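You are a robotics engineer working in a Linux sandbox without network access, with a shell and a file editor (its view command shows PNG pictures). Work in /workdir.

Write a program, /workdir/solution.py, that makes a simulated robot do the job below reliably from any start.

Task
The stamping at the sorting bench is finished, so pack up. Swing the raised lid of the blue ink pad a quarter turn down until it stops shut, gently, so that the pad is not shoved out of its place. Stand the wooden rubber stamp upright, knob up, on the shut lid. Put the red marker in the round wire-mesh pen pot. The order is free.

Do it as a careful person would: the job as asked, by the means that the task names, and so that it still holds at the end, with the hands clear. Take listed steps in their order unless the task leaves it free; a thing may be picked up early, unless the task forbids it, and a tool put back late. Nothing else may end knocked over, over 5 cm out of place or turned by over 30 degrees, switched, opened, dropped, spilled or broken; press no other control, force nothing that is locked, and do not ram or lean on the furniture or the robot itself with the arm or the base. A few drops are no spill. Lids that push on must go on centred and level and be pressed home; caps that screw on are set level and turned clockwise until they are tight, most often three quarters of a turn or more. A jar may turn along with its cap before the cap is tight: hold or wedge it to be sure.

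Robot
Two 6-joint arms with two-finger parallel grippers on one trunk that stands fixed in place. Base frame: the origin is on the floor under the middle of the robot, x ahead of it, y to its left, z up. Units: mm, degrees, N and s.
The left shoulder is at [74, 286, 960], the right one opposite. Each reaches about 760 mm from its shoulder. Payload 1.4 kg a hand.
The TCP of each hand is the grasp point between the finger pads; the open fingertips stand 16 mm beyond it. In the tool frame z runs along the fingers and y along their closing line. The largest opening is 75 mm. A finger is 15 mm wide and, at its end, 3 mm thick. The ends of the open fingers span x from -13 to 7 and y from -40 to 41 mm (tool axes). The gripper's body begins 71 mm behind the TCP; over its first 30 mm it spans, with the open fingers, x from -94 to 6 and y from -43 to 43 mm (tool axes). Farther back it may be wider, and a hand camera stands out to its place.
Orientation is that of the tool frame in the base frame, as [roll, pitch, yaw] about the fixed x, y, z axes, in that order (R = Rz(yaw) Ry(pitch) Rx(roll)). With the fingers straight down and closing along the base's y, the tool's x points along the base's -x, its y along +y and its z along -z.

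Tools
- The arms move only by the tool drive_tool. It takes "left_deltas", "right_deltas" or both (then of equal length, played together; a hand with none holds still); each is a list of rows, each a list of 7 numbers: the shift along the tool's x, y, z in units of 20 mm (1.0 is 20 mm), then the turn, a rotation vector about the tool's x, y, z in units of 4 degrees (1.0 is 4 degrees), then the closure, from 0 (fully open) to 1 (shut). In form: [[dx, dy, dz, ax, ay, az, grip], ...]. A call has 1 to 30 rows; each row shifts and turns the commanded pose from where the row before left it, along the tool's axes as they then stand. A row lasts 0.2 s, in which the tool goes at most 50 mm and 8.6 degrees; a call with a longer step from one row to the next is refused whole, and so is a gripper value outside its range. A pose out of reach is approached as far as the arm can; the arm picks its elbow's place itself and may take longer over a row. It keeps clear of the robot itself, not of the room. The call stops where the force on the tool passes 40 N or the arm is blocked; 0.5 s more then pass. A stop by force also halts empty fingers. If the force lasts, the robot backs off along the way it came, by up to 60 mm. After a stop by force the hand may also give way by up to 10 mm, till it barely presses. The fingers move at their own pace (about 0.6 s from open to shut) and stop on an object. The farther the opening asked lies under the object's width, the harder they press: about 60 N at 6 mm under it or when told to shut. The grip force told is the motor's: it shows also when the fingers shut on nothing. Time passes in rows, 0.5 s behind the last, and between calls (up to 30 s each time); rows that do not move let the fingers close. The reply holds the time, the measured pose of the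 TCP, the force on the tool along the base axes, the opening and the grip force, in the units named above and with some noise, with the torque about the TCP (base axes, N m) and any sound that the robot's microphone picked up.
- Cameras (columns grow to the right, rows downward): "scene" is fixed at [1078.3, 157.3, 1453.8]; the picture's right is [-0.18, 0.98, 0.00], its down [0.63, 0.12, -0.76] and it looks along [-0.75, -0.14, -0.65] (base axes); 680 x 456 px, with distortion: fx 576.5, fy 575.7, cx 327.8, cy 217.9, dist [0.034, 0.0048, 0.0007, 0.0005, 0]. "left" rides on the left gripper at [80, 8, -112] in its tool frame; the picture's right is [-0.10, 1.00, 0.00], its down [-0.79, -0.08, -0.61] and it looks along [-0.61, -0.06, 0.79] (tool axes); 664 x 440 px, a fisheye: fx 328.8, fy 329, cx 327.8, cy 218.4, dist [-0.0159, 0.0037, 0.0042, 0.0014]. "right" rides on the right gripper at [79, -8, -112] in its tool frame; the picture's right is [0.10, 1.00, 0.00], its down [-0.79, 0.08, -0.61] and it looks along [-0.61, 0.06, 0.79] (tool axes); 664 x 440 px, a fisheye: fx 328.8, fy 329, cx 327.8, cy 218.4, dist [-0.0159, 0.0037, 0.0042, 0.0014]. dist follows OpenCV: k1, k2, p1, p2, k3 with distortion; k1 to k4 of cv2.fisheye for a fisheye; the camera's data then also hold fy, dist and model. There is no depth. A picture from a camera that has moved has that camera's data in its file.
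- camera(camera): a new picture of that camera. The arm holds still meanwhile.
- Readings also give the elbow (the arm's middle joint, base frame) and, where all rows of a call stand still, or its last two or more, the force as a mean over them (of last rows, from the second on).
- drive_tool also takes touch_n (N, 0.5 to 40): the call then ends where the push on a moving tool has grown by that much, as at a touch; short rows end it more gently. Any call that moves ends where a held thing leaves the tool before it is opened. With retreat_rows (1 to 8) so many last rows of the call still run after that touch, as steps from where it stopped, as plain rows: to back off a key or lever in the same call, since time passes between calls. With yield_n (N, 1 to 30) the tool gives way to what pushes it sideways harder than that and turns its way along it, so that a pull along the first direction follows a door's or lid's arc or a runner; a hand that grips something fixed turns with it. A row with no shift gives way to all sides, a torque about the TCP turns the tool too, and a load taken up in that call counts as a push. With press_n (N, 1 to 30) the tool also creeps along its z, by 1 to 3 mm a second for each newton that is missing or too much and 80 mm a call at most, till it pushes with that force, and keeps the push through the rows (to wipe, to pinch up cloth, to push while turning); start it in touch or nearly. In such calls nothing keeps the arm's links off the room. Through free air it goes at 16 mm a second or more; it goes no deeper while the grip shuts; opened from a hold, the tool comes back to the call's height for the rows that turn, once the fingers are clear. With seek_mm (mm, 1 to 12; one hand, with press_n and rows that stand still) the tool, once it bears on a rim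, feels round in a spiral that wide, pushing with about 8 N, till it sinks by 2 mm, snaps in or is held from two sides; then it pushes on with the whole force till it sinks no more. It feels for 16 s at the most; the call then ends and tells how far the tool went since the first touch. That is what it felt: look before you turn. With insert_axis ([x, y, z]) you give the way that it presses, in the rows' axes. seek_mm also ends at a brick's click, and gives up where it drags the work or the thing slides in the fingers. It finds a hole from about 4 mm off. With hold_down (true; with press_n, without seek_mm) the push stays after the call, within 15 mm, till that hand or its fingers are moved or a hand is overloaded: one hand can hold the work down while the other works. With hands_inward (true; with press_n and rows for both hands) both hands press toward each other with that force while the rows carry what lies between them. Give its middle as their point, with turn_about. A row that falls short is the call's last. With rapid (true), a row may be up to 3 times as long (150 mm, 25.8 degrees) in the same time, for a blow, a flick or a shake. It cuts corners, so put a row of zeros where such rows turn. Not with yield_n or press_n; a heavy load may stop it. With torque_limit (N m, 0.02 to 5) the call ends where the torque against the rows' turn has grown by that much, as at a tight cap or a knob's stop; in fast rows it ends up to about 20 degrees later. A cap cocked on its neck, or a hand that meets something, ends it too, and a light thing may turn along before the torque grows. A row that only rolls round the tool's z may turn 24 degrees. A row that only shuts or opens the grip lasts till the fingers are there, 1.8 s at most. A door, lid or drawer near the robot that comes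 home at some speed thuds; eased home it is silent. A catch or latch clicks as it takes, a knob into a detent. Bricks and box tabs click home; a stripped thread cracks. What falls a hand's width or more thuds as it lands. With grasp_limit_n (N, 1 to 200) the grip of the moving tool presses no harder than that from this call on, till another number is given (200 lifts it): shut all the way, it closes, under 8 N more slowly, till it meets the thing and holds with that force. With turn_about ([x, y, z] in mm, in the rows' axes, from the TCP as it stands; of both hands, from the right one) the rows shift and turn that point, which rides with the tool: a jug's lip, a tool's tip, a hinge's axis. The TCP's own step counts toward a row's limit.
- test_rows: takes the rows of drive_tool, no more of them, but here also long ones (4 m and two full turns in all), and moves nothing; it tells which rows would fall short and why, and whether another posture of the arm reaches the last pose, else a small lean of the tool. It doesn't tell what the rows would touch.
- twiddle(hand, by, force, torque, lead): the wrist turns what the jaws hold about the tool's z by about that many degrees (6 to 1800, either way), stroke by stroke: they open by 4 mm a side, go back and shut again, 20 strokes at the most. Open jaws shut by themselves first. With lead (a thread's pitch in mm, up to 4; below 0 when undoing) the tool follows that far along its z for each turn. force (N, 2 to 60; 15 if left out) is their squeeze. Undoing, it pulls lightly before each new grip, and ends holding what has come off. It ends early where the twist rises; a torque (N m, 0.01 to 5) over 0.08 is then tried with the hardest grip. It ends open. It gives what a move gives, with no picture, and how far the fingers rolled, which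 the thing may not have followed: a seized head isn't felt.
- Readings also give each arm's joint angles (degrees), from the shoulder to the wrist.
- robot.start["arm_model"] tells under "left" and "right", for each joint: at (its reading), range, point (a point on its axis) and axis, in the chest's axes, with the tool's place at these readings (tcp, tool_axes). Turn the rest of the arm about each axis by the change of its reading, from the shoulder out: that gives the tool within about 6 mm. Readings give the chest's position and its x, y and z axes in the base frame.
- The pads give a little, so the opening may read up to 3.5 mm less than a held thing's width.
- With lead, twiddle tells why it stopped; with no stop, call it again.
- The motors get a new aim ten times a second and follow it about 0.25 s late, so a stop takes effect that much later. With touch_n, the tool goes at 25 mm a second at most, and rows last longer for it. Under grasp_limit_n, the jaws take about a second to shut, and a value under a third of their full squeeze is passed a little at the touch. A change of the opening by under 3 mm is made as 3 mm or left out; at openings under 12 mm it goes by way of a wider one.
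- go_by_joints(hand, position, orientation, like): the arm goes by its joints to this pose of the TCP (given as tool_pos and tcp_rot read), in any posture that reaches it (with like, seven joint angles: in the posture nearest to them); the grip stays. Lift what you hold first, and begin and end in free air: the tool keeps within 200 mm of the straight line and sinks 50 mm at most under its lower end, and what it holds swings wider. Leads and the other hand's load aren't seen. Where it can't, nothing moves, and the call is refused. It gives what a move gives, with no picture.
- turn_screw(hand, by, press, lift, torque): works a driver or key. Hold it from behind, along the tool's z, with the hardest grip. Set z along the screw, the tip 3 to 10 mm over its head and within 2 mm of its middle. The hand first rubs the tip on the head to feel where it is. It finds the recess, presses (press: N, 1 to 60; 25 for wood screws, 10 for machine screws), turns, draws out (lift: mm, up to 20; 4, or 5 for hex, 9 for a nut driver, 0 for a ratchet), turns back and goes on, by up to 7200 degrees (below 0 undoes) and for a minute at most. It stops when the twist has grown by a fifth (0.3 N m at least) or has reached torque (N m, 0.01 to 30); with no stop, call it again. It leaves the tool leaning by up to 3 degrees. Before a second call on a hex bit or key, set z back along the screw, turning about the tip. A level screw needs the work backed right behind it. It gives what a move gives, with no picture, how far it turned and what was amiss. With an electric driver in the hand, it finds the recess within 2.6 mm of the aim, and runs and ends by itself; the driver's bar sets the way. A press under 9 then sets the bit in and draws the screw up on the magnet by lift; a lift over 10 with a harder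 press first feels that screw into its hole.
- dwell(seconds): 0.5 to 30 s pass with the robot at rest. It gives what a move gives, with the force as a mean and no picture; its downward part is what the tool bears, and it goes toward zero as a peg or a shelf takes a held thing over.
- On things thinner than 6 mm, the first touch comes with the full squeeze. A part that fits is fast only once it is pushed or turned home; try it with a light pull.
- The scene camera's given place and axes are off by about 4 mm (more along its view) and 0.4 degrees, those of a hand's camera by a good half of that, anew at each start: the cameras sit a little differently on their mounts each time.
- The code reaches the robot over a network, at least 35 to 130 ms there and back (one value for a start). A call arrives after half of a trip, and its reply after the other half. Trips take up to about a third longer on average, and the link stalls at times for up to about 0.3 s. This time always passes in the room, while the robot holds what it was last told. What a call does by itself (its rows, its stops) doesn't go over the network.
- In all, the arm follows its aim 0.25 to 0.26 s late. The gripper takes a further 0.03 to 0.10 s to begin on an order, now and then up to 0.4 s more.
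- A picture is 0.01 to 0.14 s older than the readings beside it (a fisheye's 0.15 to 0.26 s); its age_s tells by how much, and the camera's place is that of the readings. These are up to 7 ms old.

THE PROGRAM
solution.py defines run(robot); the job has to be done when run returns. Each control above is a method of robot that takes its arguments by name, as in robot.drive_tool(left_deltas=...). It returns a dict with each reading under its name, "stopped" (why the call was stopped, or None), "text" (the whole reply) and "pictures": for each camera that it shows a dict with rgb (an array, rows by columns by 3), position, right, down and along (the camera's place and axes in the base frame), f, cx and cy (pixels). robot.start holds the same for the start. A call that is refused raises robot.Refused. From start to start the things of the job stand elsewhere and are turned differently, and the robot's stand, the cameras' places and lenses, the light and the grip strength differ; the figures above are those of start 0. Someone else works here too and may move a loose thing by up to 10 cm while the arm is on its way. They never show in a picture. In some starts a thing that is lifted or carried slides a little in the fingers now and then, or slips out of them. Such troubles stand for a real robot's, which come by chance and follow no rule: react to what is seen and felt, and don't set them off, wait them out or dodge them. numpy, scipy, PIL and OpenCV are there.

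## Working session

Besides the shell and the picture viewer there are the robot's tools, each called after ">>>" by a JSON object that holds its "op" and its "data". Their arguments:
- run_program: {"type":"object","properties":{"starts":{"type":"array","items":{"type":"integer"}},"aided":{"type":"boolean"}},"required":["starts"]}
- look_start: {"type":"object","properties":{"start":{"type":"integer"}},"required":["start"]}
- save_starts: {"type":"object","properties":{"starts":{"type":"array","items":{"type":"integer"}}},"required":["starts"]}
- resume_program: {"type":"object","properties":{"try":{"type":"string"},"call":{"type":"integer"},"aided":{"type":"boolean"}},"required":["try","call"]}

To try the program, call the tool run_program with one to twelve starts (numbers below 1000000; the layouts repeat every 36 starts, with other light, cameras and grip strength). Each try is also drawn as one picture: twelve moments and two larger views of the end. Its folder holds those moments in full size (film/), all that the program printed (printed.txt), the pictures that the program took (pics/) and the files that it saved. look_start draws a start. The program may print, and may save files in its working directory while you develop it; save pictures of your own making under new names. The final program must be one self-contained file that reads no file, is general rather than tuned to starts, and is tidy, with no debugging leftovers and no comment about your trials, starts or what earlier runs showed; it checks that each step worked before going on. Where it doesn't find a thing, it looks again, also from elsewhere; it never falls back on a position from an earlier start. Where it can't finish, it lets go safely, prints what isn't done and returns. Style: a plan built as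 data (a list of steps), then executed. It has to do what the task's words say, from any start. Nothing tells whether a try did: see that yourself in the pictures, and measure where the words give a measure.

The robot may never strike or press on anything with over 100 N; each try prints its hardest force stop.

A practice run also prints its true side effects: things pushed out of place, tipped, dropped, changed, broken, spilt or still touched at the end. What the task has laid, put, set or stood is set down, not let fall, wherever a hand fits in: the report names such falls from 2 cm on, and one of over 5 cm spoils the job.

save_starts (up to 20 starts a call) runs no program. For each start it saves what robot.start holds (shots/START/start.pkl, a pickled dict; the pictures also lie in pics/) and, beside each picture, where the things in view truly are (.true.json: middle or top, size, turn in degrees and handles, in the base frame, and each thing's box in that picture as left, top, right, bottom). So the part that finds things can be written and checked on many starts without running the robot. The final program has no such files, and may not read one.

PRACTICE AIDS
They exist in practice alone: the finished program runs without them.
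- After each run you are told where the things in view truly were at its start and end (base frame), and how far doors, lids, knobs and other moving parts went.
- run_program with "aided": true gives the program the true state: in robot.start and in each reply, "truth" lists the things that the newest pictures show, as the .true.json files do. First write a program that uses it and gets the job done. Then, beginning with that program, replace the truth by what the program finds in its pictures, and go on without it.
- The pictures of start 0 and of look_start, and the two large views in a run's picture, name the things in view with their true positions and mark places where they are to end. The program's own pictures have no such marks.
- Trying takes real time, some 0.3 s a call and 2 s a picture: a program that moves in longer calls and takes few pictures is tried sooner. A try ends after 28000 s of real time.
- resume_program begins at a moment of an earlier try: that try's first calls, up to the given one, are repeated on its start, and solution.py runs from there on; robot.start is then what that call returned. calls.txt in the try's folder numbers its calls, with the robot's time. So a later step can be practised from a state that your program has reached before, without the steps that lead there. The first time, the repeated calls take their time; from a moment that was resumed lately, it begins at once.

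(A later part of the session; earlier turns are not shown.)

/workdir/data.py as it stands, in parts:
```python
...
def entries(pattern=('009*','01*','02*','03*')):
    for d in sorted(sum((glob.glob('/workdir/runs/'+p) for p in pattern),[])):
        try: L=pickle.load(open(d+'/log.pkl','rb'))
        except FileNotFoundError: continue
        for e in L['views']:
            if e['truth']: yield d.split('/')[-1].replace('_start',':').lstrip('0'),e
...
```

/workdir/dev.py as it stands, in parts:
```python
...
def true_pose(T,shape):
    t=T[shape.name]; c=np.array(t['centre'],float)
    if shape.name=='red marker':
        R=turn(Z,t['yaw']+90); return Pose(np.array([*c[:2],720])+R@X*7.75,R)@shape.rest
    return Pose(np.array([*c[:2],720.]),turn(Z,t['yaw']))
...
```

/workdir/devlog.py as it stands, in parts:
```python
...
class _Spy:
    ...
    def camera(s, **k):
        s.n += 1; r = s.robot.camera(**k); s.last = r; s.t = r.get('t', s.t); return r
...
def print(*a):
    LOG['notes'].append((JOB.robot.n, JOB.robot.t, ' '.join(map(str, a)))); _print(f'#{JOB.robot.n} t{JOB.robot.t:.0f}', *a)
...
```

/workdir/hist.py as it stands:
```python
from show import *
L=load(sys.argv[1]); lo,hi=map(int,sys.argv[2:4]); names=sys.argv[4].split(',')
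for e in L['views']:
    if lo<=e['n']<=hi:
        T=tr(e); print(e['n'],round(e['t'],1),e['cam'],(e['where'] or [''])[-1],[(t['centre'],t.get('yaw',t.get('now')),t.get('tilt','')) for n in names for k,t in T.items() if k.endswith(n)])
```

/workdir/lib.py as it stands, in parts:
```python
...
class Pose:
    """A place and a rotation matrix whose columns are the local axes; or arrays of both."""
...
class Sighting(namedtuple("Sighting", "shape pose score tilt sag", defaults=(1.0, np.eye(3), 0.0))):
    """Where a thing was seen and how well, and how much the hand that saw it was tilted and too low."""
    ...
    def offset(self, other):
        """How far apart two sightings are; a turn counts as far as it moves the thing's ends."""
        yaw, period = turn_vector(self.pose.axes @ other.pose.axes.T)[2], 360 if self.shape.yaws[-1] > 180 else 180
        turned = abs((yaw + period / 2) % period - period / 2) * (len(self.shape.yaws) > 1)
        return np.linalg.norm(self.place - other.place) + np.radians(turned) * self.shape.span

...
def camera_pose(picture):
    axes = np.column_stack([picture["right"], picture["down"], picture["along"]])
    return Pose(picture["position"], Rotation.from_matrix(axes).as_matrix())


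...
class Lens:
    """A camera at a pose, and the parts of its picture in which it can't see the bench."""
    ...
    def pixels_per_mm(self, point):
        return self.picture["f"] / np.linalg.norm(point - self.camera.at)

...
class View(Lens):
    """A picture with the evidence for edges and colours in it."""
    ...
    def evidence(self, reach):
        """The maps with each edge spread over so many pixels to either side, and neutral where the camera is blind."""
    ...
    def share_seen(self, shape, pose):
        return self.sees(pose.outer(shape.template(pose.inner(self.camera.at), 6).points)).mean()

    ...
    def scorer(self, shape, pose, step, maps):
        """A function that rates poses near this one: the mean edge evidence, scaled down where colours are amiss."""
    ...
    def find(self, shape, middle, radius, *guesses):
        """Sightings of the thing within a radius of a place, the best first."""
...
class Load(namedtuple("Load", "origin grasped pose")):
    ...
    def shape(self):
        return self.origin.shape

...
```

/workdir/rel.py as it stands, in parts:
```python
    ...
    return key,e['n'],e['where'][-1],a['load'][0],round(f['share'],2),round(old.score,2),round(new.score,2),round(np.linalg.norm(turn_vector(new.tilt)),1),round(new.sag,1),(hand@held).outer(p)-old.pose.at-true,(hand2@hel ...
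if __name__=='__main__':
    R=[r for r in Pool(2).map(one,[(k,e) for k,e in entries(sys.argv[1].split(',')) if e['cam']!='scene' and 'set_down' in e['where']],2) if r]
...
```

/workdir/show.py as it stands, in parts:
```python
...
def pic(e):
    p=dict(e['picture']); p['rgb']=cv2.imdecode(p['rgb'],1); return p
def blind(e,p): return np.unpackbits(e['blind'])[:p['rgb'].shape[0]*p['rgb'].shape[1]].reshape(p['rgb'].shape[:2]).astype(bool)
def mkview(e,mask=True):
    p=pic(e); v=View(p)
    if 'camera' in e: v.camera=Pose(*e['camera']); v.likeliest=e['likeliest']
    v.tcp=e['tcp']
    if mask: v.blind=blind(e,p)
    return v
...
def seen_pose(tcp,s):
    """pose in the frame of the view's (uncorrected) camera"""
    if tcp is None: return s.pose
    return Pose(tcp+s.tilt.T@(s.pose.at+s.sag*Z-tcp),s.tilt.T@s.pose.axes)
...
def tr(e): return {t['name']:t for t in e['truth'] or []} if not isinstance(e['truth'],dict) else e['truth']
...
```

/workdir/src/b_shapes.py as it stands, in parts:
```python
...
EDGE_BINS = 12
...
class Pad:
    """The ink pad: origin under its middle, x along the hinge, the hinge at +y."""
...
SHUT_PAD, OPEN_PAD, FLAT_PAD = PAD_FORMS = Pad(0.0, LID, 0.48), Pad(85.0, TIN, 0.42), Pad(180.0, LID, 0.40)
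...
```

>>> {"op": "run_program", "data": {"starts": [4,5,7,8,9,10], "aided": true}}

```text
start 4: the program ran to its end; ended at 277 s after 131 calls; force stops 0; side effects: stamp tipped; picture: runs/041_start4/film.png
truly, at the start (base frame, mm): ink pad lid middle [414.0, -189.0, 764.0], turned to 85.0 degrees (shut 0.0, open 180.0); rubber stamp middle [333.0, -266.0, 759.0], turned 80.0 degrees; ink pad middle [433.0, -155.0, 726.0], turned 150.0 degrees; red marker middle [465.0, 55.0, 727.0], turned -90.0 degrees; pen pot middle [484.0, 246.0, 769.0], turned -96.0 degrees; marker cap middle [531.0, 55.0, 727.0], turned -90.0 degrees
truly, at the end (base frame, mm): ink pad lid middle [435.0, -154.0, 733.0], turned to -0.0 degrees (shut 0.0, open 180.0); rubber stamp middle [430.0, -70.0, 736.0], turned -65.0 degrees; ink pad middle [435.0, -154.0, 726.0], turned 150.0 degrees; red marker middle [465.0, 55.0, 727.0], turned -90.0 degrees; pen pot middle [484.0, 246.0, 769.0], turned -96.0 degrees
truly, parts that move: ink pad lid turns from 0 (shut) to 180 (open) degrees: 85 at the start, -0 to 85 on the way, -0 at the end; large catalogue cover turns from 0 (shut) to 178 (open) degrees: -0 at the start, -0 to -0 on the way, -0 at the end
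#50 t94 dropped from [ 326. -268.  824.] ([396.0, -335.0, 742.0], -97.0, 108)
#50 t94 setback: the right arm stopped short: the rubber stamp slipped out
#54 t103 setback: the stamp is not standing on the lid
#85 t168 dropped from [ 387. -361.  788.] ([461.0, -55.0, 736.0], -64.0, 89)
#85 t168 setback: the right arm stopped short: the rubber stamp slipped out
#90 t178 setback: the stamp is not standing on the lid
#118 t228 dropped from [440. -56. 743.] ([430.0, -70.0, 736.0], -65.0, 89)
#118 t228 setback: the right arm stopped short: the rubber stamp slipped out
#123 t237 setback: the stamp is not standing on the lid
#125 t246 setback: there is no free way to take the rubber stamp
#125 t246 setback: the stamp is not standing on the lid
#126 t246 setback: there is no free way to take the rubber stamp
#126 t246 setback: the stamp is not standing on the lid
#127 t246 setback: there is no free way to take the rubber stamp
#127 t246 setback: the stamp is not standing on the lid
#128 t246 setback: there is no free way to take the rubber stamp
#128 t246 setback: the stamp is not standing on the lid
#128 t246 Not done: stand the stamp on the shut lid.

start 5: the program ran to its end; ended at 354 s after 187 calls; force stops 0; side effects: none; picture: runs/041_start5/film.png
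truly, at the start (base frame, mm): ink pad lid middle [490.0, -53.0, 764.0], turned to 85.0 degrees (shut 0.0, open 180.0); rubber stamp middle [374.0, -112.0, 759.0], turned 70.0 degrees; ink pad middle [527.0, -40.0, 726.0], turned 109.0 degrees; red marker middle [515.0, 55.0, 727.0], turned -90.0 degrees; pen pot middle [574.0, 161.0, 769.0], turned 133.0 degrees; marker cap middle [581.0, 55.0, 727.0], turned -90.0 degrees
truly, at the end (base frame, mm): ink pad lid middle [556.0, -116.0, 733.0], turned to -0.0 degrees (shut 0.0, open 180.0); rubber stamp middle [553.0, -113.0, 775.0], turned 78.0 degrees; ink pad middle [556.0, -116.0, 726.0], turned 95.0 degrees; red marker middle [515.0, 55.0, 727.0], turned -90.0 degrees; pen pot middle [574.0, 161.0, 769.0], turned 133.0 degrees
truly, parts that move: ink pad lid turns from 0 (shut) to 180 (open) degrees: 85 at the start, -0 to 86.2 on the way, -0 at the end
#17 t46 setback: the ink pad has been moved
#21 t57 setback: the lid is not seen to be shut
#69 t144 dropped from [ 365. -122.  819.] ([393.0, -102.0, 759.0], 83.0, 0)
#69 t144 setback: the right arm stopped short: the rubber stamp slipped out
#74 t153 setback: the stamp is not standing on the lid
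#100 t204 dropped from [ 386. -110.  817.] ([492.0, -30.0, 759.0], 73.0, 0)
#100 t204 setback: the right arm stopped short: the rubber stamp slipped out
#105 t213 setback: the stamp is not standing on the lid
#126 t256 dropped from [492. -35. 768.] ([488.0, -38.0, 759.0], 74.0, 0)
#126 t256 setback: the right arm stopped short: the rubber stamp slipped out
#131 t265 setback: the stamp is not standing on the lid
#184 t354 All done.

start 7: the program ran to its end; ended at 564 s after 212 calls; force stops 0; side effects: stamp tipped; stamp on the floor; stamp was dropped, not set down; picture: runs/041_start7/film.png
truly, at the start (base frame, mm): ink pad lid middle [457.0, -124.0, 764.0], turned to 85.0 degrees (shut 0.0, open 180.0); rubber stamp middle [328.0, -165.0, 759.0], turned 150.0 degrees; ink pad middle [418.0, -126.0, 726.0], turned -87.0 degrees; red marker middle [465.0, 5.0, 727.0], turned -90.0 degrees; pen pot middle [500.0, 90.0, 769.0], turned 180.0 degrees; marker cap middle [531.0, 5.0, 727.0], turned -90.0 degrees
truly, at the end (base frame, mm): ink pad lid middle [418.0, -126.0, 733.0], turned to -0.0 degrees (shut 0.0, open 180.0); ink pad middle [418.0, -126.0, 726.0], turned -87.0 degrees; red marker middle [465.0, 5.0, 727.0], turned -90.0 degrees; pen pot middle [500.0, 90.0, 769.0], turned 180.0 degrees
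truly, parts that move: ink pad lid turns from 0 (shut) to 180 (open) degrees: 85 at the start, -0 to 85 on the way, -0 at the end
#57 t114 dropped from [ 330. -147.  809.] ([322.0, -122.0, 759.0], 152.0, 0)
#57 t114 setback: the left arm stopped short: the rubber stamp slipped out
#62 t124 setback: the stamp is not standing on the lid
#86 t189 dropped from [ 316. -125.  823.] ([299.0, -97.0, 759.0], -98.0, 0)
#86 t189 setback: the right arm stopped short: the rubber stamp slipped out
#91 t198 setback: the stamp is not standing on the lid
#112 t249 dropped from [298. -97. 771.] ([549.0, -247.0, 16.0], 12.0, 89)
#112 t249 setback: the right arm stopped short: the rubber stamp slipped out
#117 t261 setback: the stamp is not standing on the lid
#122 t278 setback: there is no free way to see the rubber stamp
#132 t313 setback: there is no free way to see the rubber stamp
#134 t318 setback: the rubber stamp was not found
#138 t329 setback: the stamp is not standing on the lid
#158 t395 setback: the rubber stamp was not found
#162 t408 setback: the stamp is not standing on the lid
#182 t474 setback: the rubber stamp was not found
#186 t485 setback: the stamp is not standing on the lid
#202 t540 setback: there is no free way to see the rubber stamp
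#204 t545 setback: the rubber stamp was not found
#208 t557 setback: the stamp is not standing on the lid
#209 t564 Not done: stand the stamp on the shut lid.

start 8: the program ran to its end; ended at 385 s after 190 calls; force stops 0; side effects: none; picture: runs/041_start8/film.png
truly, at the start (base frame, mm): ink pad lid middle [542.0, -171.0, 764.0], turned to 85.0 degrees (shut 0.0, open 180.0); rubber stamp middle [346.0, -276.0, 759.0], turned -171.0 degrees; ink pad middle [528.0, -207.0, 726.0], turned -21.0 degrees; red marker middle [515.0, 55.0, 727.0], turned -90.0 degrees; pen pot middle [380.0, 176.0, 769.0], turned -64.0 degrees; marker cap middle [581.0, 55.0, 727.0], turned -90.0 degrees
truly, at the end (base frame, mm): ink pad lid middle [529.0, -207.0, 733.0], turned to -0.0 degrees (shut 0.0, open 180.0); rubber stamp middle [529.0, -207.0, 775.0], turned 157.0 degrees; ink pad middle [529.0, -207.0, 726.0], turned -21.0 degrees; red marker middle [515.0, 55.0, 727.0], turned -90.0 degrees; pen pot middle [380.0, 176.0, 769.0], turned -64.0 degrees
truly, parts that move: ink pad lid turns from 0 (shut) to 180 (open) degrees: 85 at the start, -0 to 85 on the way, -0 at the end; large catalogue cover turns from 0 (shut) to 178 (open) degrees: -0 at the start, -0 to -0 on the way, -0 at the end
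#54 t109 dropped from [ 339. -269.  824.] ([397.0, -278.0, 736.0], -177.0, 89)
#54 t109 setback: the right arm stopped short: the rubber stamp slipped out
#59 t122 setback: the stamp is not standing on the lid
#68 t150 setback: the rubber stamp has been moved
#69 t155 setback: the stamp is not standing on the lid
#103 t211 dropped from [ 400. -222.  792.] ([408.0, -214.0, 759.0], -160.0, 0)
#103 t211 setback: the right arm stopped short: the rubber stamp slipped out
#108 t225 setback: the stamp is not standing on the lid
#132 t277 dropped from [ 410. -220.  768.] ([400.0, -209.0, 759.0], -160.0, 0)
#132 t277 setback: the right arm stopped short: the rubber stamp slipped out
#137 t290 setback: the stamp is not standing on the lid
#187 t385 All done.

start 9: the program ran to its end; ended at 873 s after 359 calls; force stops 0; side effects: ink pad was pushed out of place; picture: runs/041_start9/film.png
truly, at the start (base frame, mm): ink pad lid middle [495.0, -55.0, 764.0], turned to 85.0 degrees (shut 0.0, open 180.0); rubber stamp middle [314.0, -197.0, 759.0], turned -63.0 degrees; ink pad middle [496.0, -94.0, 726.0], turned 2.0 degrees; red marker middle [465.0, 105.0, 727.0], turned -90.0 degrees; pen pot middle [389.0, 275.0, 769.0], turned 102.0 degrees; marker cap middle [532.0, 105.0, 727.0], turned -90.0 degrees
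truly, at the end (base frame, mm): ink pad lid middle [412.0, -112.0, 733.0], turned to -0.0 degrees (shut 0.0, open 180.0); rubber stamp middle [411.0, -111.0, 775.0], turned 151.0 degrees; ink pad middle [412.0, -112.0, 726.0], turned -16.0 degrees; red marker middle [465.0, 105.0, 727.0], turned -90.0 degrees; pen pot middle [389.0, 275.0, 769.0], turned 102.0 degrees
truly, parts that move: ink pad lid turns from 0 (shut) to 180 (open) degrees: 85 at the start, -0 to 180 on the way, -0 at the end
#17 t47 setback: the ink pad is not where it was
#22 t85 setback: the lid is not seen to be shut
#73 t187 setback: the ink pad is not as it was thought to be
#76 t199 setback: the lid is not seen to be shut
#97 t241 setback: the ink pad is not where it was
#120 t337 setback: the ink pad was not found
#138 t419 setback: the ink pad was not found
#164 t492 dropped from [ 310. -198.  816.] ([287.0, -54.0, 742.0], 144.0, 108)
#164 t492 setback: the left arm stopped short: the rubber stamp slipped out
#169 t501 setback: the stamp is not standing on the lid
#202 t580 dropped from [275. -52. 788.] ([357.0, 30.0, 736.0], 63.0, 89)
#202 t580 setback: the right arm stopped short: the rubber stamp slipped out
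#208 t595 setback: the stamp is not standing on the lid
#235 t642 dropped from [344.  36. 740.] ([335.0, 43.0, 736.0], 72.0, 89)
#235 t642 setback: the left arm stopped short: the rubber stamp slipped out
#240 t652 setback: the stamp is not standing on the lid
#273 t712 setback: there is no free way to set the rubber stamp down
#275 t716 setback: there is no free way to set the rubber stamp down
#276 t716 setback: there is no free way to set the rubber stamp down
#297 t756 setback: the stamp is not standing on the lid
#356 t873 All done.

start 10: the program ran to its end; ended at 572 s after 288 calls; force stops 0; side effects: none; picture: runs/041_start10/film.png
truly, at the start (base frame, mm): ink pad lid middle [557.0, -147.0, 764.0], turned to 85.0 degrees (shut 0.0, open 180.0); rubber stamp middle [438.0, -238.0, 759.0], turned -116.0 degrees; ink pad middle [596.0, -149.0, 726.0], turned 86.0 degrees; red marker middle [614.0, -45.0, 727.0], turned -90.0 degrees; pen pot middle [471.0, 187.0, 769.0], turned 58.0 degrees
truly, at the end (base frame, mm): ink pad lid middle [593.0, -243.0, 733.0], turned to -0.0 degrees (shut 0.0, open 180.0); rubber stamp middle [594.0, -247.0, 775.0], turned 28.0 degrees; ink pad middle [593.0, -243.0, 726.0], turned 74.0 degrees; red marker middle [614.0, -45.0, 727.0], turned -90.0 degrees; pen pot middle [471.0, 187.0, 769.0], turned 58.0 degrees
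truly, parts that move: ink pad lid turns from 0 (shut) to 180 (open) degrees: 85 at the start, -0 to 85.5 on the way, -0 at the end
#17 t43 setback: the ink pad is not where it was
#23 t77 setback: the lid is not seen to be shut
#76 t172 dropped from [ 431. -244.  821.] ([441.0, -223.0, 759.0], -130.0, 0)
#76 t172 setback: the right arm stopped short: the rubber stamp slipped out
#81 t183 setback: the stamp is not standing on the lid
#111 t249 dropped from [ 432. -226.  820.] ([450.0, -186.0, 736.0], -148.0, 89)
#111 t249 setback: the right arm stopped short: the rubber stamp slipped out
#116 t259 setback: the stamp is not standing on the lid
#146 t321 dropped from [ 449. -172.  739.] ([445.0, -190.0, 736.0], -163.0, 89)
#146 t321 setback: the right arm stopped short: the rubber stamp slipped out
#152 t336 setback: the stamp is not standing on the lid
#201 t418 setback: the ink pad is not where it was
#203 t424 setback: the ink pad was not found
#204 t424 setback: the ink pad was not found
#225 t454 setback: the ink pad was not found
#285 t572 All done.
```

```bash
cd /workdir; export OMP_NUM_THREADS=1 OPENBLAS_NUM_THREADS=1; python hist.py 41:9 0 140 pad,lid | cut -c1-160 | awk '{k=$0; sub(/^[^[]*/,"",k); if (k!=p) print; p=k}'; python show.py 41:9 moves 0 30 | cut -c1-150; python show.py 41:9 finds 0 24 | grep -v glance | cut -c1-220
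```

```text
3 8.2 scene locate [([496.0, -94.0, 726.0], 2.0, 0), ([495.0, -55.0, 764.0], 85.0, '')]
12 41.7 scene glance [([496.0, -94.0, 726.0], 2.0, 0), ([495.0, -55.0, 764.0], 85.0, ''), ([692.0, 328.0, 732.0], -90.0, 0)]
13 41.7 right confirm [([496.0, -94.0, 726.0], 2.0, 0), ([495.0, -55.0, 764.0], 85.0, '')]
16 47.4 scene glance [([438.0, -110.0, 726.0], -6.0, 0), ([443.0, -59.0, 762.0], 103.9, '')]
17 47.4 right confirm [([403.0, -121.0, 726.0], -18.0, 0), ([425.0, -51.0, 723.0], 180.0, '')]
45 128.1 scene glance [([408.0, -117.0, 726.0], -17.0, 0), ([430.0, -47.0, 723.0], 180.0, ''), ([692.0, 328.0, 732.0], -90.0, 0)]
48 133.6 scene glance [([408.0, -116.0, 726.0], -17.0, 0), ([430.0, -47.0, 723.0], 180.0, ''), ([692.0, 328.0, 732.0], -90.0, 0)]
72 186.7 scene glance [([408.0, -117.0, 726.0], -17.0, 0), ([417.0, -89.0, 764.0], 70.5, '')]
96 240.6 scene glance [([412.0, -112.0, 726.0], -16.0, 0), ([414.0, -105.0, 750.0], 28.9, '')]
103 260.8 scene locate [([412.0, -112.0, 726.0], -16.0, 0), ([412.0, -112.0, 733.0], -0.0, '')]
111 300.3 right search [([412.0, -112.0, 726.0], -16.0, 0), ([412.0, -112.0, 733.0], -0.0, ''), ([692.0, 328.0, 732.0], -90.0, 0)]
113 307.9 right search [([412.0, -112.0, 726.0], -16.0, 0), ([412.0, -112.0, 733.0], -0.0, '')]
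128 375.8 left search [([412.0, -112.0, 726.0], -16.0, 0), ([412.0, -112.0, 733.0], -0.0, ''), ([692.0, 328.0, 732.0], -90.0, 0)]
132 390.2 left search [([412.0, -112.0, 726.0], -16.0, 0), ([412.0, -112.0, 733.0], -0.0, '')]
138 419.2 left search [([412.0, -112.0, 726.0], -16.0, 0), ([412.0, -112.0, 733.0], -0.0, ''), ([692.0, 328.0, 732.0], -90.0, 0)]
140 427.4 scene locate [([412.0, -112.0, 726.0], -16.0, 0), ([412.0, -112.0, 733.0], -0.0, '')]
1 4.5 l 18 park/retire/travel [234.6, 506.1, 1017.9] lag [0.8, -0.7, -2.1] 0.5 F [4, 2, 3] w 75.1  
2 8.2 r 15 park/retire/travel [232.7, -507.0, 1020.0] lag [-1.0, -0.2, 0.0] 0.6 F [2, -1, 2] w 75.1  
4 28.2 r 30 shut_lid/face/travel [460.1, -142.0, 898.5] lag [-0.6, -2.7, 1.1] 0.6 F [-10, -4, -2] w 75.1  
5 29.8 r 5 shut_lid/face/travel [487.5, -97.1, 885.4] lag [-0.2, -1.4, 2.5] 0.6 F [-8, -5, -1] w 75.1  
8 36.6 r 6 shut_lid/face/travel [471.9, -92.1, 863.1] lag [-0.8, -1.6, -3.9] 0.9 F [5, 3, 0] w 75.1  
11 41.7 r 3 do/shut_lid/travel [492.0, -28.8, 844.5] lag [0.9, 0.2, 4.3] 0.6 F [-5, -6, 0] w 0.0  
14 46.6 r 5 do/shut_lid/settle [494.7, -27.8, 794.3] lag [1.3, 2.4, 7.3] 0.8 F [-5, -4, 2] w 0.0  
15 47.4 r 1 do/shut_lid/settle [494.0, -30.3, 789.6] lag [1.4, 2.7, 5.6] 0.8 F [-4, -2, 1] w 0.0  
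18 53.3 r 8 attempt/do/withdraw [489.8, -33.3, 844.6] lag [-2.8, -0.3, -11.4] 1.2 F [-2, -2, -2] w 0.0  
19 60.1 r 30 park/retire/travel [233.1, -506.7, 1017.0] lag [-0.6, 0.1, -1.5] 0.2 F [-2, 5, -4] w 75.1  
21 84.6 r 21 check_lid/overlook/travel [399.7, -133.9, 850.5] lag [1.0, -2.5, 2.0] 0.8 F [-7, -4, 0] w 75.1  
24 95.7 r 15 touch_down/face/travel [352.5, -183.5, 841.0] lag [-0.5, 0.2, -2.0] 0.8 F [2, 1, -1] w 75.1  
27 103.8 r 4 raise_lid/touch_down/travel [390.5, -143.4, 789.1] lag [-3.8, -3.3, 0.2] 0.4 F [-3, -2, 2] w 0.0  
30 109.7 r 3 raise_lid/touch_down/settle [396.3, -142.6, 762.4] lag [-1.8, -1.0, 0.5] 0.7 F [-3, 0, 2] w 0.0  
3 scene do/locate any None share None -> ('OPEN_PAD', [492, -102, 728], 1.31, 'tilt', 0.1, 'sag', 0.0) off None {'OPEN_PAD': 1.31} 
3 scene do/locate any None share None -> ('POT', [386, 268, 722], 2.53, 'tilt', 0.0, 'sag', -0.0) off None {'POT': 2.53} 
3 scene do/locate any None share None -> ('MARKER', [468, 96, 727], 2.7, 'tilt', 0.0, 'sag', 0.0) off None {'MARKER': 2.7} 
3 scene do/locate any None share None -> ('STAMP', [304, -210, 740], 2.07, 'tilt', 0.0, 'sag', -0.0) off None {'STAMP': 2.07} 
7 right shut_lid/look any None share None -> ('OPEN_PAD', [504, -97, 728], 1.81, 'tilt', 3.2, 'sag', -0.7) off None {'SHUT_PAD': 0.69, 'OPEN_PAD': 1.81, 'FLAT_PAD': 1.62} 
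7 right shut_lid/look again OPEN_PAD share 1.0 -> ('OPEN_PAD', [504, -97, 728], 1.81, 'tilt', 3.2, 'sag', -0.7) off 16 {} 
10 right shut_lid/confirm any None share None -> ('OPEN_PAD', [501, -96, 728], 1.76, 'tilt', 1.7, 'sag', -1.8) off None {'OPEN_PAD': 1.76} 
10 right shut_lid/confirm again OPEN_PAD share 1.0 -> ('OPEN_PAD', [501, -96, 728], 1.76, 'tilt', 1.7, 'sag', -1.8) off 4 {} 
13 right shut_lid/confirm any None share None -> ('OPEN_PAD', [504, -97, 728], 1.52, 'tilt', 0.8, 'sag', 1.0) off None {'OPEN_PAD': 1.52} 
13 right shut_lid/confirm again OPEN_PAD share 0.67 -> ('OPEN_PAD', [504, -97, 728], 1.52, 'tilt', 0.8, 'sag', 1.0) off 3 {} 
17 right shut_lid/confirm any None share None -> ('OPEN_PAD', [561, -64, 728], 0.72, 'tilt', 1.1, 'sag', -5.8) off None {'OPEN_PAD': 0.72} 
17 right shut_lid/confirm again OPEN_PAD share 0.7 -> None off None {} 
20 scene check_lid/locate any None share None -> ('FLAT_PAD', [399, -131, 728], 1.53, 'tilt', 0.1, 'sag', 0.0) off None {'SHUT_PAD': 1.02, 'OPEN_PAD': 1.08, 'FLAT_PAD': 1.53} 
22 right do/check_lid any None share None -> ('FLAT_PAD', [404, -121, 728], 1.93, 'tilt', 2.1, 'sag', 1.2) off None {'SHUT_PAD': 1.8, 'OPEN_PAD': 1.6, 'FLAT_PAD': 1.93} 
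22 right do/check_lid again FLAT_PAD share 0.98 -> ('FLAT_PAD', [404, -121, 728], 1.93, 'tilt', 2.1, 'sag', 1.2) off 14 {} 
```

```bash
cd /workdir; export OMP_NUM_THREADS=1 OPENBLAS_NUM_THREADS=1; ls runs/041_start9; python show.py 41:9 finds 70 142 | grep -v glance | grep -v "POT\|MARKER" | cut -c1-220; python show.py 41:9 moves 44 100 | cut -c1-150
```

```text
calls.txt
film
film.png
log.pkl
pics
printed.txt
solution.py
73 right shut_lid/look any None share None -> ('FLAT_PAD', [416, -128, 728], 1.5, 'tilt', 3.5, 'sag', 8.8) off None {'SHUT_PAD': 0.48, 'OPEN_PAD': 1.39, 'FLAT_PAD': 1.5} 
73 right shut_lid/look again OPEN_PAD share 1.0 -> ('FLAT_PAD', [416, -128, 728], 1.5, 'tilt', 3.5, 'sag', 8.8) off 7 {} 
76 right do/check_lid any None share None -> ('FLAT_PAD', [414, -123, 728], 1.3, 'tilt', 0.4, 'sag', 7.1) off None {'SHUT_PAD': 0.4, 'OPEN_PAD': 1.3, 'FLAT_PAD': 1.3} 
76 right do/check_lid again FLAT_PAD share 0.98 -> ('FLAT_PAD', [414, -123, 728], 1.3, 'tilt', 0.4, 'sag', 7.1) off 6 {} 
80 right touch_down/look any None share None -> ('FLAT_PAD', [409, -120, 728], 1.58, 'tilt', 1.6, 'sag', -1.3) off None {'SHUT_PAD': 0.86, 'OPEN_PAD': 1.37, 'FLAT_PAD': 1.58} 
80 right touch_down/look again FLAT_PAD share 1.0 -> ('FLAT_PAD', [409, -120, 728], 1.58, 'tilt', 1.6, 'sag', -1.3) off 6 {} 
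83 right touch_down/confirm any None share None -> ('FLAT_PAD', [409, -120, 728], 0.99, 'tilt', 1.0, 'sag', -0.4) off None {'FLAT_PAD': 0.99} 
83 right touch_down/confirm again FLAT_PAD share 0.98 -> ('FLAT_PAD', [409, -120, 728], 0.99, 'tilt', 1.0, 'sag', -0.4) off 1 {} 
97 left touch_down/look any None share None -> ('FLAT_PAD', [390, -176, 728], 0.26, 'tilt', 2.8, 'sag', 3.4) off None {'FLAT_PAD': 0.26} 
97 left touch_down/look again FLAT_PAD share 0.91 -> None off None {} 
103 scene check_lid/locate any None share None -> ('FLAT_PAD', [615, -3, 728], 0.44, 'tilt', 0.0, 'sag', -0.0) off None {'FLAT_PAD': 0.44} 
105 right locate/search any None share None -> ('FLAT_PAD', [749, 159, 728], 0.19, 'tilt', 1.0, 'sag', 0.8) off None {'FLAT_PAD': 0.19} 
107 right locate/search any None share None -> ('FLAT_PAD', [461, 120, 728], 0.67, 'tilt', 3.1, 'sag', 0.9) off None {'FLAT_PAD': 0.67} 
109 right locate/search any None share None -> ('FLAT_PAD', [393, 248, 728], 0.35, 'tilt', 3.6, 'sag', -0.8) off None {'FLAT_PAD': 0.35} 
111 right locate/search any None share None -> ('FLAT_PAD', [375, 243, 728], 0.26, 'tilt', 5.0, 'sag', 1.8) off None {'FLAT_PAD': 0.26} 
113 right locate/search any None share None -> ('FLAT_PAD', [408, -113, 728], 0.19, 'tilt', 1.9, 'sag', 3.0) off None {'FLAT_PAD': 0.19} 
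116 left locate/search any None share None -> ('FLAT_PAD', [213, 522, 728], 0.31, 'tilt', 1.4, 'sag', -0.9) off None {'FLAT_PAD': 0.31} 
118 left locate/search any None share None -> ('FLAT_PAD', [108, 617, 728], 0.22, 'tilt', 0.3, 'sag', -0.4) off None {'FLAT_PAD': 0.22} 
120 left locate/search any None share None -> ('FLAT_PAD', [147, 516, 728], 0.28, 'tilt', 0.4, 'sag', 0.1) off None {'FLAT_PAD': 0.28} 
122 scene do/locate any None share None -> ('FLAT_PAD', [333, 662, 728], 0.35, 'tilt', 0.0, 'sag', 0.0) off None {'FLAT_PAD': 0.35} 
124 left locate/search any None share None -> ('FLAT_PAD', [107, 617, 728], 0.21, 'tilt', 0.3, 'sag', 0.3) off None {'FLAT_PAD': 0.21} 
126 left locate/search any None share None -> ('FLAT_PAD', [418, -119, 728], 0.28, 'tilt', 1.6, 'sag', 6.5) off None {'FLAT_PAD': 0.28} 
128 left locate/search any None share None -> ('FLAT_PAD', [471, 63, 728], 0.77, 'tilt', 4.4, 'sag', 0.8) off None {'FLAT_PAD': 0.77} 
130 left locate/search any None share None -> ('FLAT_PAD', [443, -40, 728], 0.22, 'tilt', 1.2, 'sag', 0.9) off None {'FLAT_PAD': 0.22} 
132 left locate/search any None share None -> ('FLAT_PAD', [429, -51, 728], 0.2, 'tilt', 2.1, 'sag', 5.0) off None {'FLAT_PAD': 0.2} 
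134 left locate/search any None share None -> ('FLAT_PAD', [198, 543, 728], 0.33, 'tilt', 0.3, 'sag', -0.9) off None {'FLAT_PAD': 0.33} 
136 left locate/search any None share None -> ('FLAT_PAD', [78, 597, 728], 0.12, 'tilt', 0.4, 'sag', 0.1) off None {'FLAT_PAD': 0.12} 
138 left locate/search any None share None -> ('FLAT_PAD', [560, 134, 728], 0.02, 'tilt', 0.3, 'sag', -0.2) off None {'FLAT_PAD': 0.02} 
140 scene check_lid/locate any None share None -> ('SHUT_PAD', [406, -123, 728], 1.43, 'tilt', 0.0, 'sag', -0.0) off None {'SHUT_PAD': 1.43, 'OPEN_PAD': 0.59, 'FLAT_PAD': 0.51} 
142 left do/check_lid any None share None -> ('SHUT_PAD', [415, -121, 728], 1.67, 'tilt', 1.2, 'sag', -4.1) off None {'SHUT_PAD': 1.67, 'OPEN_PAD': 0.28, 'FLAT_PAD': 0.26} 
142 left do/check_lid again SHUT_PAD share 1.0 -> ('SHUT_PAD', [415, -121, 728], 1.67, 'tilt', 1.2, 'sag', -4.1) off 10 {} 
44 128.1 l 22 touch_down/face/travel [423.9, -3.0, 839.3] lag [1.9, 1.8, 3.3] 0.8 F [-8, 5, 0] w 75.1  
47 133.6 l 3 raise_lid/touch_down/travel [453.1, -2.9, 785.4] lag [-0.8, 0.8, 3.7] 0.4 F [-8, 4, 1] w 0.0  
50 138.9 l 3 raise_lid/touch_down/settle [457.3, -7.9, 763.0] lag [3.8, -0.9, 9.0] 1.0 F [-3, 2, 3] w 0.0  
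51 139.7 l 1 raise_lid/touch_down/settle [452.0, -5.0, 755.0] lag [3.3, 0.0, 6.2] 0.8 F [-8, 6, 1] w 0.0  
52 140.5 l 1 raise_lid/touch_down/settle [452.2, -4.9, 756.4] lag [2.9, 1.1, 4.7] 0.4 F [-5, 3, 1] w 0.0  
53 141.5 l 2 raise_lid/touch_down/lower [453.7, -6.7, 751.5] lag [4.2, -0.1, 7.7] 0.8 F [0, 1, 2] w 0.0  
54 142.5 l 2 raise_lid/touch_down/lower [452.8, -6.4, 746.5] lag [3.9, -0.2, 8.9] 1.0 F [2, 0, 2] w 0.0  
55 143.2 l 1 raise_lid/touch_down/lower [451.9, -6.3, 740.6] lag [3.1, -0.3, 7.5] 0.8 F [0, 2, 2] w 0.0  
56 144.0 l 1 raise_lid/touch_down/lower [452.4, -6.4, 736.9] lag [3.3, -0.5, 6.8] 0.8 F [-1, 1, 2] w 0.0  
57 144.8 l 1 raise_lid/touch_down/lower [452.3, -6.5, 736.7] lag [3.1, -0.8, 9.6] 0.8 F [-2, 3, 3] w 0.0  
58 145.6 l 1 raise_lid/touch_down/lower [452.4, -6.3, 736.5] lag [3.0, -0.9, 12.4] 0.8 F [-2, 2, 4] w 0.0  
59 146.4 l 1 raise_lid/touch_down/lower [452.7, -6.3, 736.6] lag [3.3, -1.0, 15.5] 0.8 F [-3, 3, 6] w 0.0  
60 147.6 l 3 raise_lid/touch_down/lower [452.3, -6.7, 737.4] lag [2.9, -1.4, 3.8] 0.8 F [1, 2, 1] w 0.0  
61 150.2 l 10 attempt/do/raise_lid [452.1, -16.5, 737.5] lag [7.2, 19.3, 3.9] 2.5 F [-3, 6, 3] w 0.0  
62 156.8 l 30 attempt/do/raise_lid [428.2, -93.3, 816.3] lag [4.4, -8.5, 23.8] 3.2 F [-8, 7, 4] w 0.0  
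63 157.6 l 1 attempt/do/raise_lid [428.0, -96.9, 815.3] lag [4.5, -10.0, 23.1] 3.5 F [-6, 4, 5] w 0.0  
64 160.8 l 13 attempt/do/raise_lid [424.7, -115.0, 864.2] lag [2.2, 1.1, 3.9] 0.6 F [-4, 5, 0] w 0.0  
65 166.9 l 26 raise_lid/retire/travel [233.1, 505.0, 1017.5] lag [-0.7, -1.8, -3.1] 0.2 F [-1, -3, -4] w 75.1  
66 169.7 r 11 attempt/do/raise_lid [398.5, -140.4, 737.9] lag [1.3, 2.6, 1.7] 1.1 F [0, 0, 0] w 0.0  
67 172.1 r 9 attempt/do/raise_lid [393.5, -157.7, 781.5] lag [0.5, 1.9, -1.4] 0.3 F [3, 1, -2] w 0.0  
68 174.3 r 8 raise_lid/retire/withdraw [389.9, -159.0, 849.3] lag [-3.1, 0.6, -5.6] 0.9 F [-1, 1, -3] w 0.0  
69 178.3 r 16 raise_lid/retire/travel [235.1, -505.2, 1011.6] lag [1.4, 1.6, -0.9] 0.6 F [-2, 3, -3] w 74.5  
70 185.3 r 30 shut_lid/face/travel [396.8, -134.7, 889.8] lag [-1.8, -1.5, 3.0] 0.6 F [-6, -4, -1] w 74.5  
71 186.7 r 4 shut_lid/face/travel [414.3, -100.4, 877.5] lag [0.4, -2.1, 2.5] 0.8 F [-6, -5, -1] w 74.5  
75 198.6 r 14 check_lid/overlook/travel [415.6, -124.5, 848.3] lag [0.1, 3.8, 5.8] 1.0 F [4, 1, 2] w 74.5  
78 211.2 r 13 touch_down/face/travel [383.5, -164.1, 835.9] lag [-0.7, 0.1, -2.2] 0.8 F [7, 2, -1] w 74.5  
81 219.6 r 3 raise_lid/touch_down/travel [401.3, -141.8, 792.1] lag [2.0, -0.6, 5.3] 0.7 F [-3, -1, 2] w 0.0  
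84 225.3 r 3 raise_lid/touch_down/settle [399.5, -141.6, 760.9] lag [2.6, -0.5, 4.4] 0.3 F [0, 0, 2] w 0.0  
85 226.2 r 2 raise_lid/touch_down/lower [399.9, -141.3, 752.8] lag [3.1, -0.5, 4.3] 0.5 F [1, 0, 2] w 0.0  
86 227.0 r 1 raise_lid/touch_down/lower [398.6, -141.7, 746.7] lag [2.1, -0.9, 3.6] 0.3 F [0, -1, 2] w 0.0  
87 227.8 r 1 raise_lid/touch_down/lower [398.3, -141.8, 744.0] lag [1.5, -1.3, 4.2] 0.2 F [0, -1, 2] w 0.0  
88 228.6 r 1 raise_lid/touch_down/lower [398.8, -141.5, 741.1] lag [1.5, -1.3, 4.3] 0.3 F [-2, 0, 4] w 0.0  
89 229.4 r 1 raise_lid/touch_down/lower [399.5, -140.8, 740.9] lag [2.0, -0.8, 7.1] 0.5 F [-2, -1, 5] w 0.0  
90 230.2 r 1 raise_lid/touch_down/lower [402.5, -138.8, 740.2] lag [5.1, 1.4, 9.4] 1.6 F [-4, -2, 8] w 0.0  
91 231.0 r 1 raise_lid/touch_down/lower [403.9, -137.6, 740.1] lag [8.0, 3.8, 12.3] 2.2 F [1, -1, 5] w 0.0  
92 231.8 r 1 raise_lid/touch_down/lower [405.1, -137.3, 739.9] lag [10.7, 5.6, 15.1] 2.7 F [0, 0, 6] w 0.0  
93 232.7 r 2 raise_lid/touch_down/lower [402.0, -139.0, 740.6] lag [7.6, 3.9, 3.7] 2.1 F [5, 1, -3] w 0.0  
94 235.1 r 9 attempt/do/raise_lid [399.8, -140.1, 738.7] lag [41.2, 25.0, 31.8] 10.9 F [-1, 0, 13] w 0.0  
95 240.6 l 22 touch_down/face/travel [335.9, -14.5, 832.9] lag [-1.8, 2.2, -1.3] 0.2 F [-4, 4, 1] w 75.1  
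98 245.7 l 4 attempt/do/withdraw [335.7, -14.7, 859.1] lag [-2.0, 2.0, -7.1] 0.8 F [1, 0, -2] w 75.1  
99 250.8 l 21 park/retire/travel [233.1, 505.5, 1017.8] lag [-0.7, -1.3, -2.8] 0.3 F [-3, -4, -4] w 75.1  
100 253.4 r 10 park/retire/withdraw [401.4, -138.5, 740.4] lag [1.6, 1.6, 1.7] 0.8 F [2, 0, -1] w 0.0  
```

```bash
cd /workdir; export OMP_NUM_THREADS=1 OPENBLAS_NUM_THREADS=1; python show.py 41:9 views "[7,22,73,76,80,83]" 0.9
```

```text
[7, 22, 73, 76, 80, 83]
```

View /workdir/v/s.png

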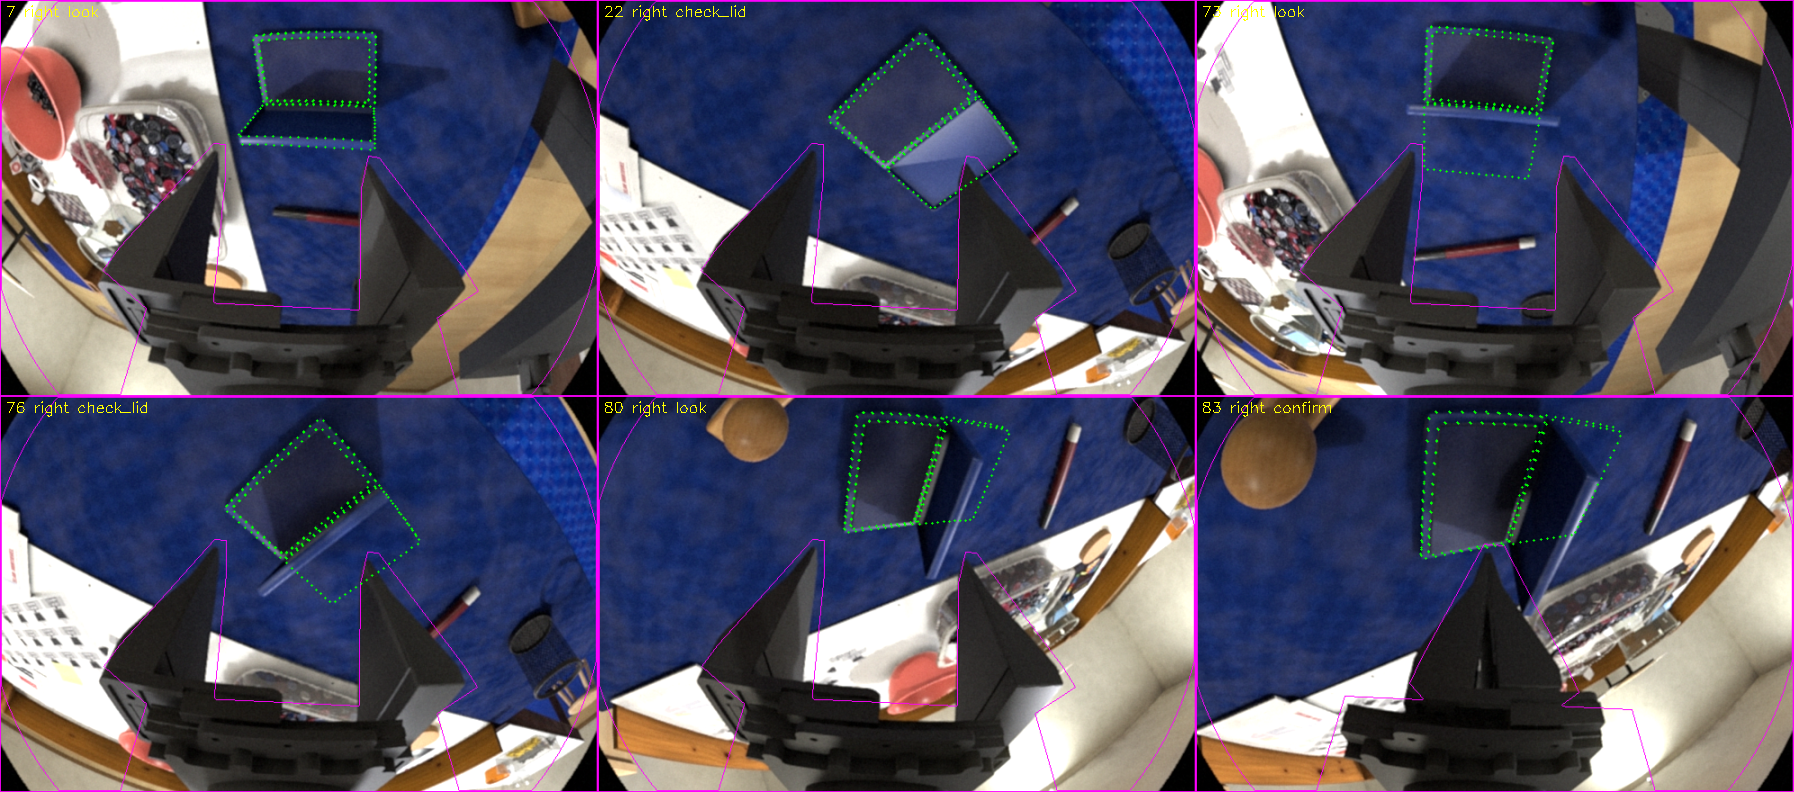

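```bash
cd /workdir; export OMP_NUM_THREADS=1 OPENBLAS_NUM_THREADS=1; sed -n 1,59p src/b_shapes.py; cat > bench3.py <<'E'
"""lid-only evidence of FLAT fits"""
from data import *
from multiprocessing import Pool
class Part:
    def __init__(s,shape): s.shape=shape
    def template(s,eye,step):
        t=s.shape.template(eye,step); keep=t.points[:,1]>Pad.HALF_WIDTH+16
        return t._replace(points=t.points[keep],tangents=t.tangents[keep])
def one(x):
    key,e=x; T=tr(e)
    if 'ink pad' not in T or 'ink pad lid' not in T: return
    a=T['ink pad lid']['now']
    if 3<a<60 or 100<a<170: return
    sh=OPEN_PAD if 60<a<100 else SHUT_PAD if a<3 else FLAT_PAD
    if sh is SHUT_PAD and e['n']%7: return
    pose=true_pose(T,sh); p=pic(e); l=Lens(p,Pose(*e['camera']) if 'camera' in e else camera_pose(p)); l.blind=blind(e,p)
    share=View.share_seen(l,sh,pose)
    if share<0.55 or (e['cam']!='scene' and np.linalg.norm(l.camera.at-pose.at)>450): return
    if sh is OPEN_PAD and abs(a-85)<3 and e['n']%3: return
    v=mkview(e); t=Sighting(sh,pose)
    out={}
    for f in (OPEN_PAD,FLAT_PAD):
        F=v.find(f,t.place,130)
        if not F: out[f.lid_angle]=(0,0,0,0,0); continue
        s=F[0]; ev=[0,0]; ps=seen_pose(v.tcp,s); lsh=0
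        if f is FLAT_PAD:
            ev=[]
            for mm in (0,1.0):
                maps=v.evidence(mm*v.pixels_per_mm(s.place)); maps[EDGE_BINS:]=1
                ev.append(float(v.scorer(Part(f),ps,3.5,maps)(ps[None])[0]))
            lsh=v.share_seen(Part(f),ps)
        out[f.lid_angle]=(s.score,*ev,lsh,s._replace(shape=OPEN_PAD).offset(t._replace(shape=OPEN_PAD)))
    return dict(key=key,n=e['n'],scene=e['cam']=='scene',a=a,share=share,out=out,where=(e['where'] or [''])[-1])
if __name__=='__main__':
    R=[r for r in Pool(2).imap(one,entries(('02*','03*','04*')),4) if r]; pickle.dump(R,open('v/b3.pkl','wb')); print(len(R))
E
time python bench3.py
```

```text
# ---------------------------------------------------------------- what the things look like

EDGE_BINS = 12
WOOD, RED, WHITE, GREY, TIN, FELT, LID, HIDDEN, CLOTH = COLOURS = range(EDGE_BINS, EDGE_BINS + 9)

# Outline points with their tangents, and points that should show a colour, in the thing's own frame.
Template = namedtuple("Template", "points tangents spots colours")


class Box:
    def __init__(self, low, high, pose=ORIGIN):
        self.low, self.high, self.pose = np.array(low, float), np.array(high, float), pose

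    def outline(self, eye, step):
        points, tangents = [], []
        for axis, corner in product(range(3), product(*zip(self.low, self.high))):
            if corner[axis] == self.low[axis] and self.high[axis] - self.low[axis] > 10:
                line = np.outer(spaced(0, self.high[axis] - self.low[axis], step), np.eye(3)[axis]) + corner
                points.append(self.pose.outer(line))
                tangents.append(np.tile(self.pose.axes[:, axis], (len(line), 1)))
        return np.vstack(points), np.vstack(tangents)

    def covers(self, eye, points, beyond):
        """Whether the sight line to each point (with beyond: also past it) runs through the box."""
        start = self.pose.inner(eye)
        ray = self.pose.inner(points) - start + 1e-9
        a, b = (self.low + 0.5 - start) / ray, (self.high - 0.5 - start) / ray
        enter, leave = np.minimum(a, b).max(1), np.maximum(a, b).min(1)
        return (enter < leave) & (beyond | (enter < 1))

    def distance(self, points):
        local = self.pose.inner(points)
        return np.linalg.norm(local - np.clip(local, self.low, self.high), axis=-1)


class Ball:
    def __init__(self, middle, radius):
        self.middle, self.radius = np.array(middle, float), radius

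    def outline(self, eye, step):
        sight = unit(self.middle - eye)
        spokes = turn(sight, spaced(0, 360, np.degrees(step / self.radius))) @ unit(np.cross(sight, [0.6, 0.7, 0.1]))
        return self.middle + self.radius * spokes, np.cross(sight, spokes)

    def covers(self, eye, points, beyond):
        ray = unit(points - eye)
        depth = ray @ (self.middle - eye)
        near = np.linalg.norm(eye + depth[:, None] * ray - self.middle, axis=1) < self.radius - 0.5
        return near & (beyond | (depth < np.linalg.norm(points - eye, axis=1)))

    def distance(self, points):
        return np.linalg.norm(points - self.middle, axis=-1) - self.radius


class Post:
    """An upright cylinder."""

344
real	8m43.765s
user	16m51.997s
sys	0m16.484s
```

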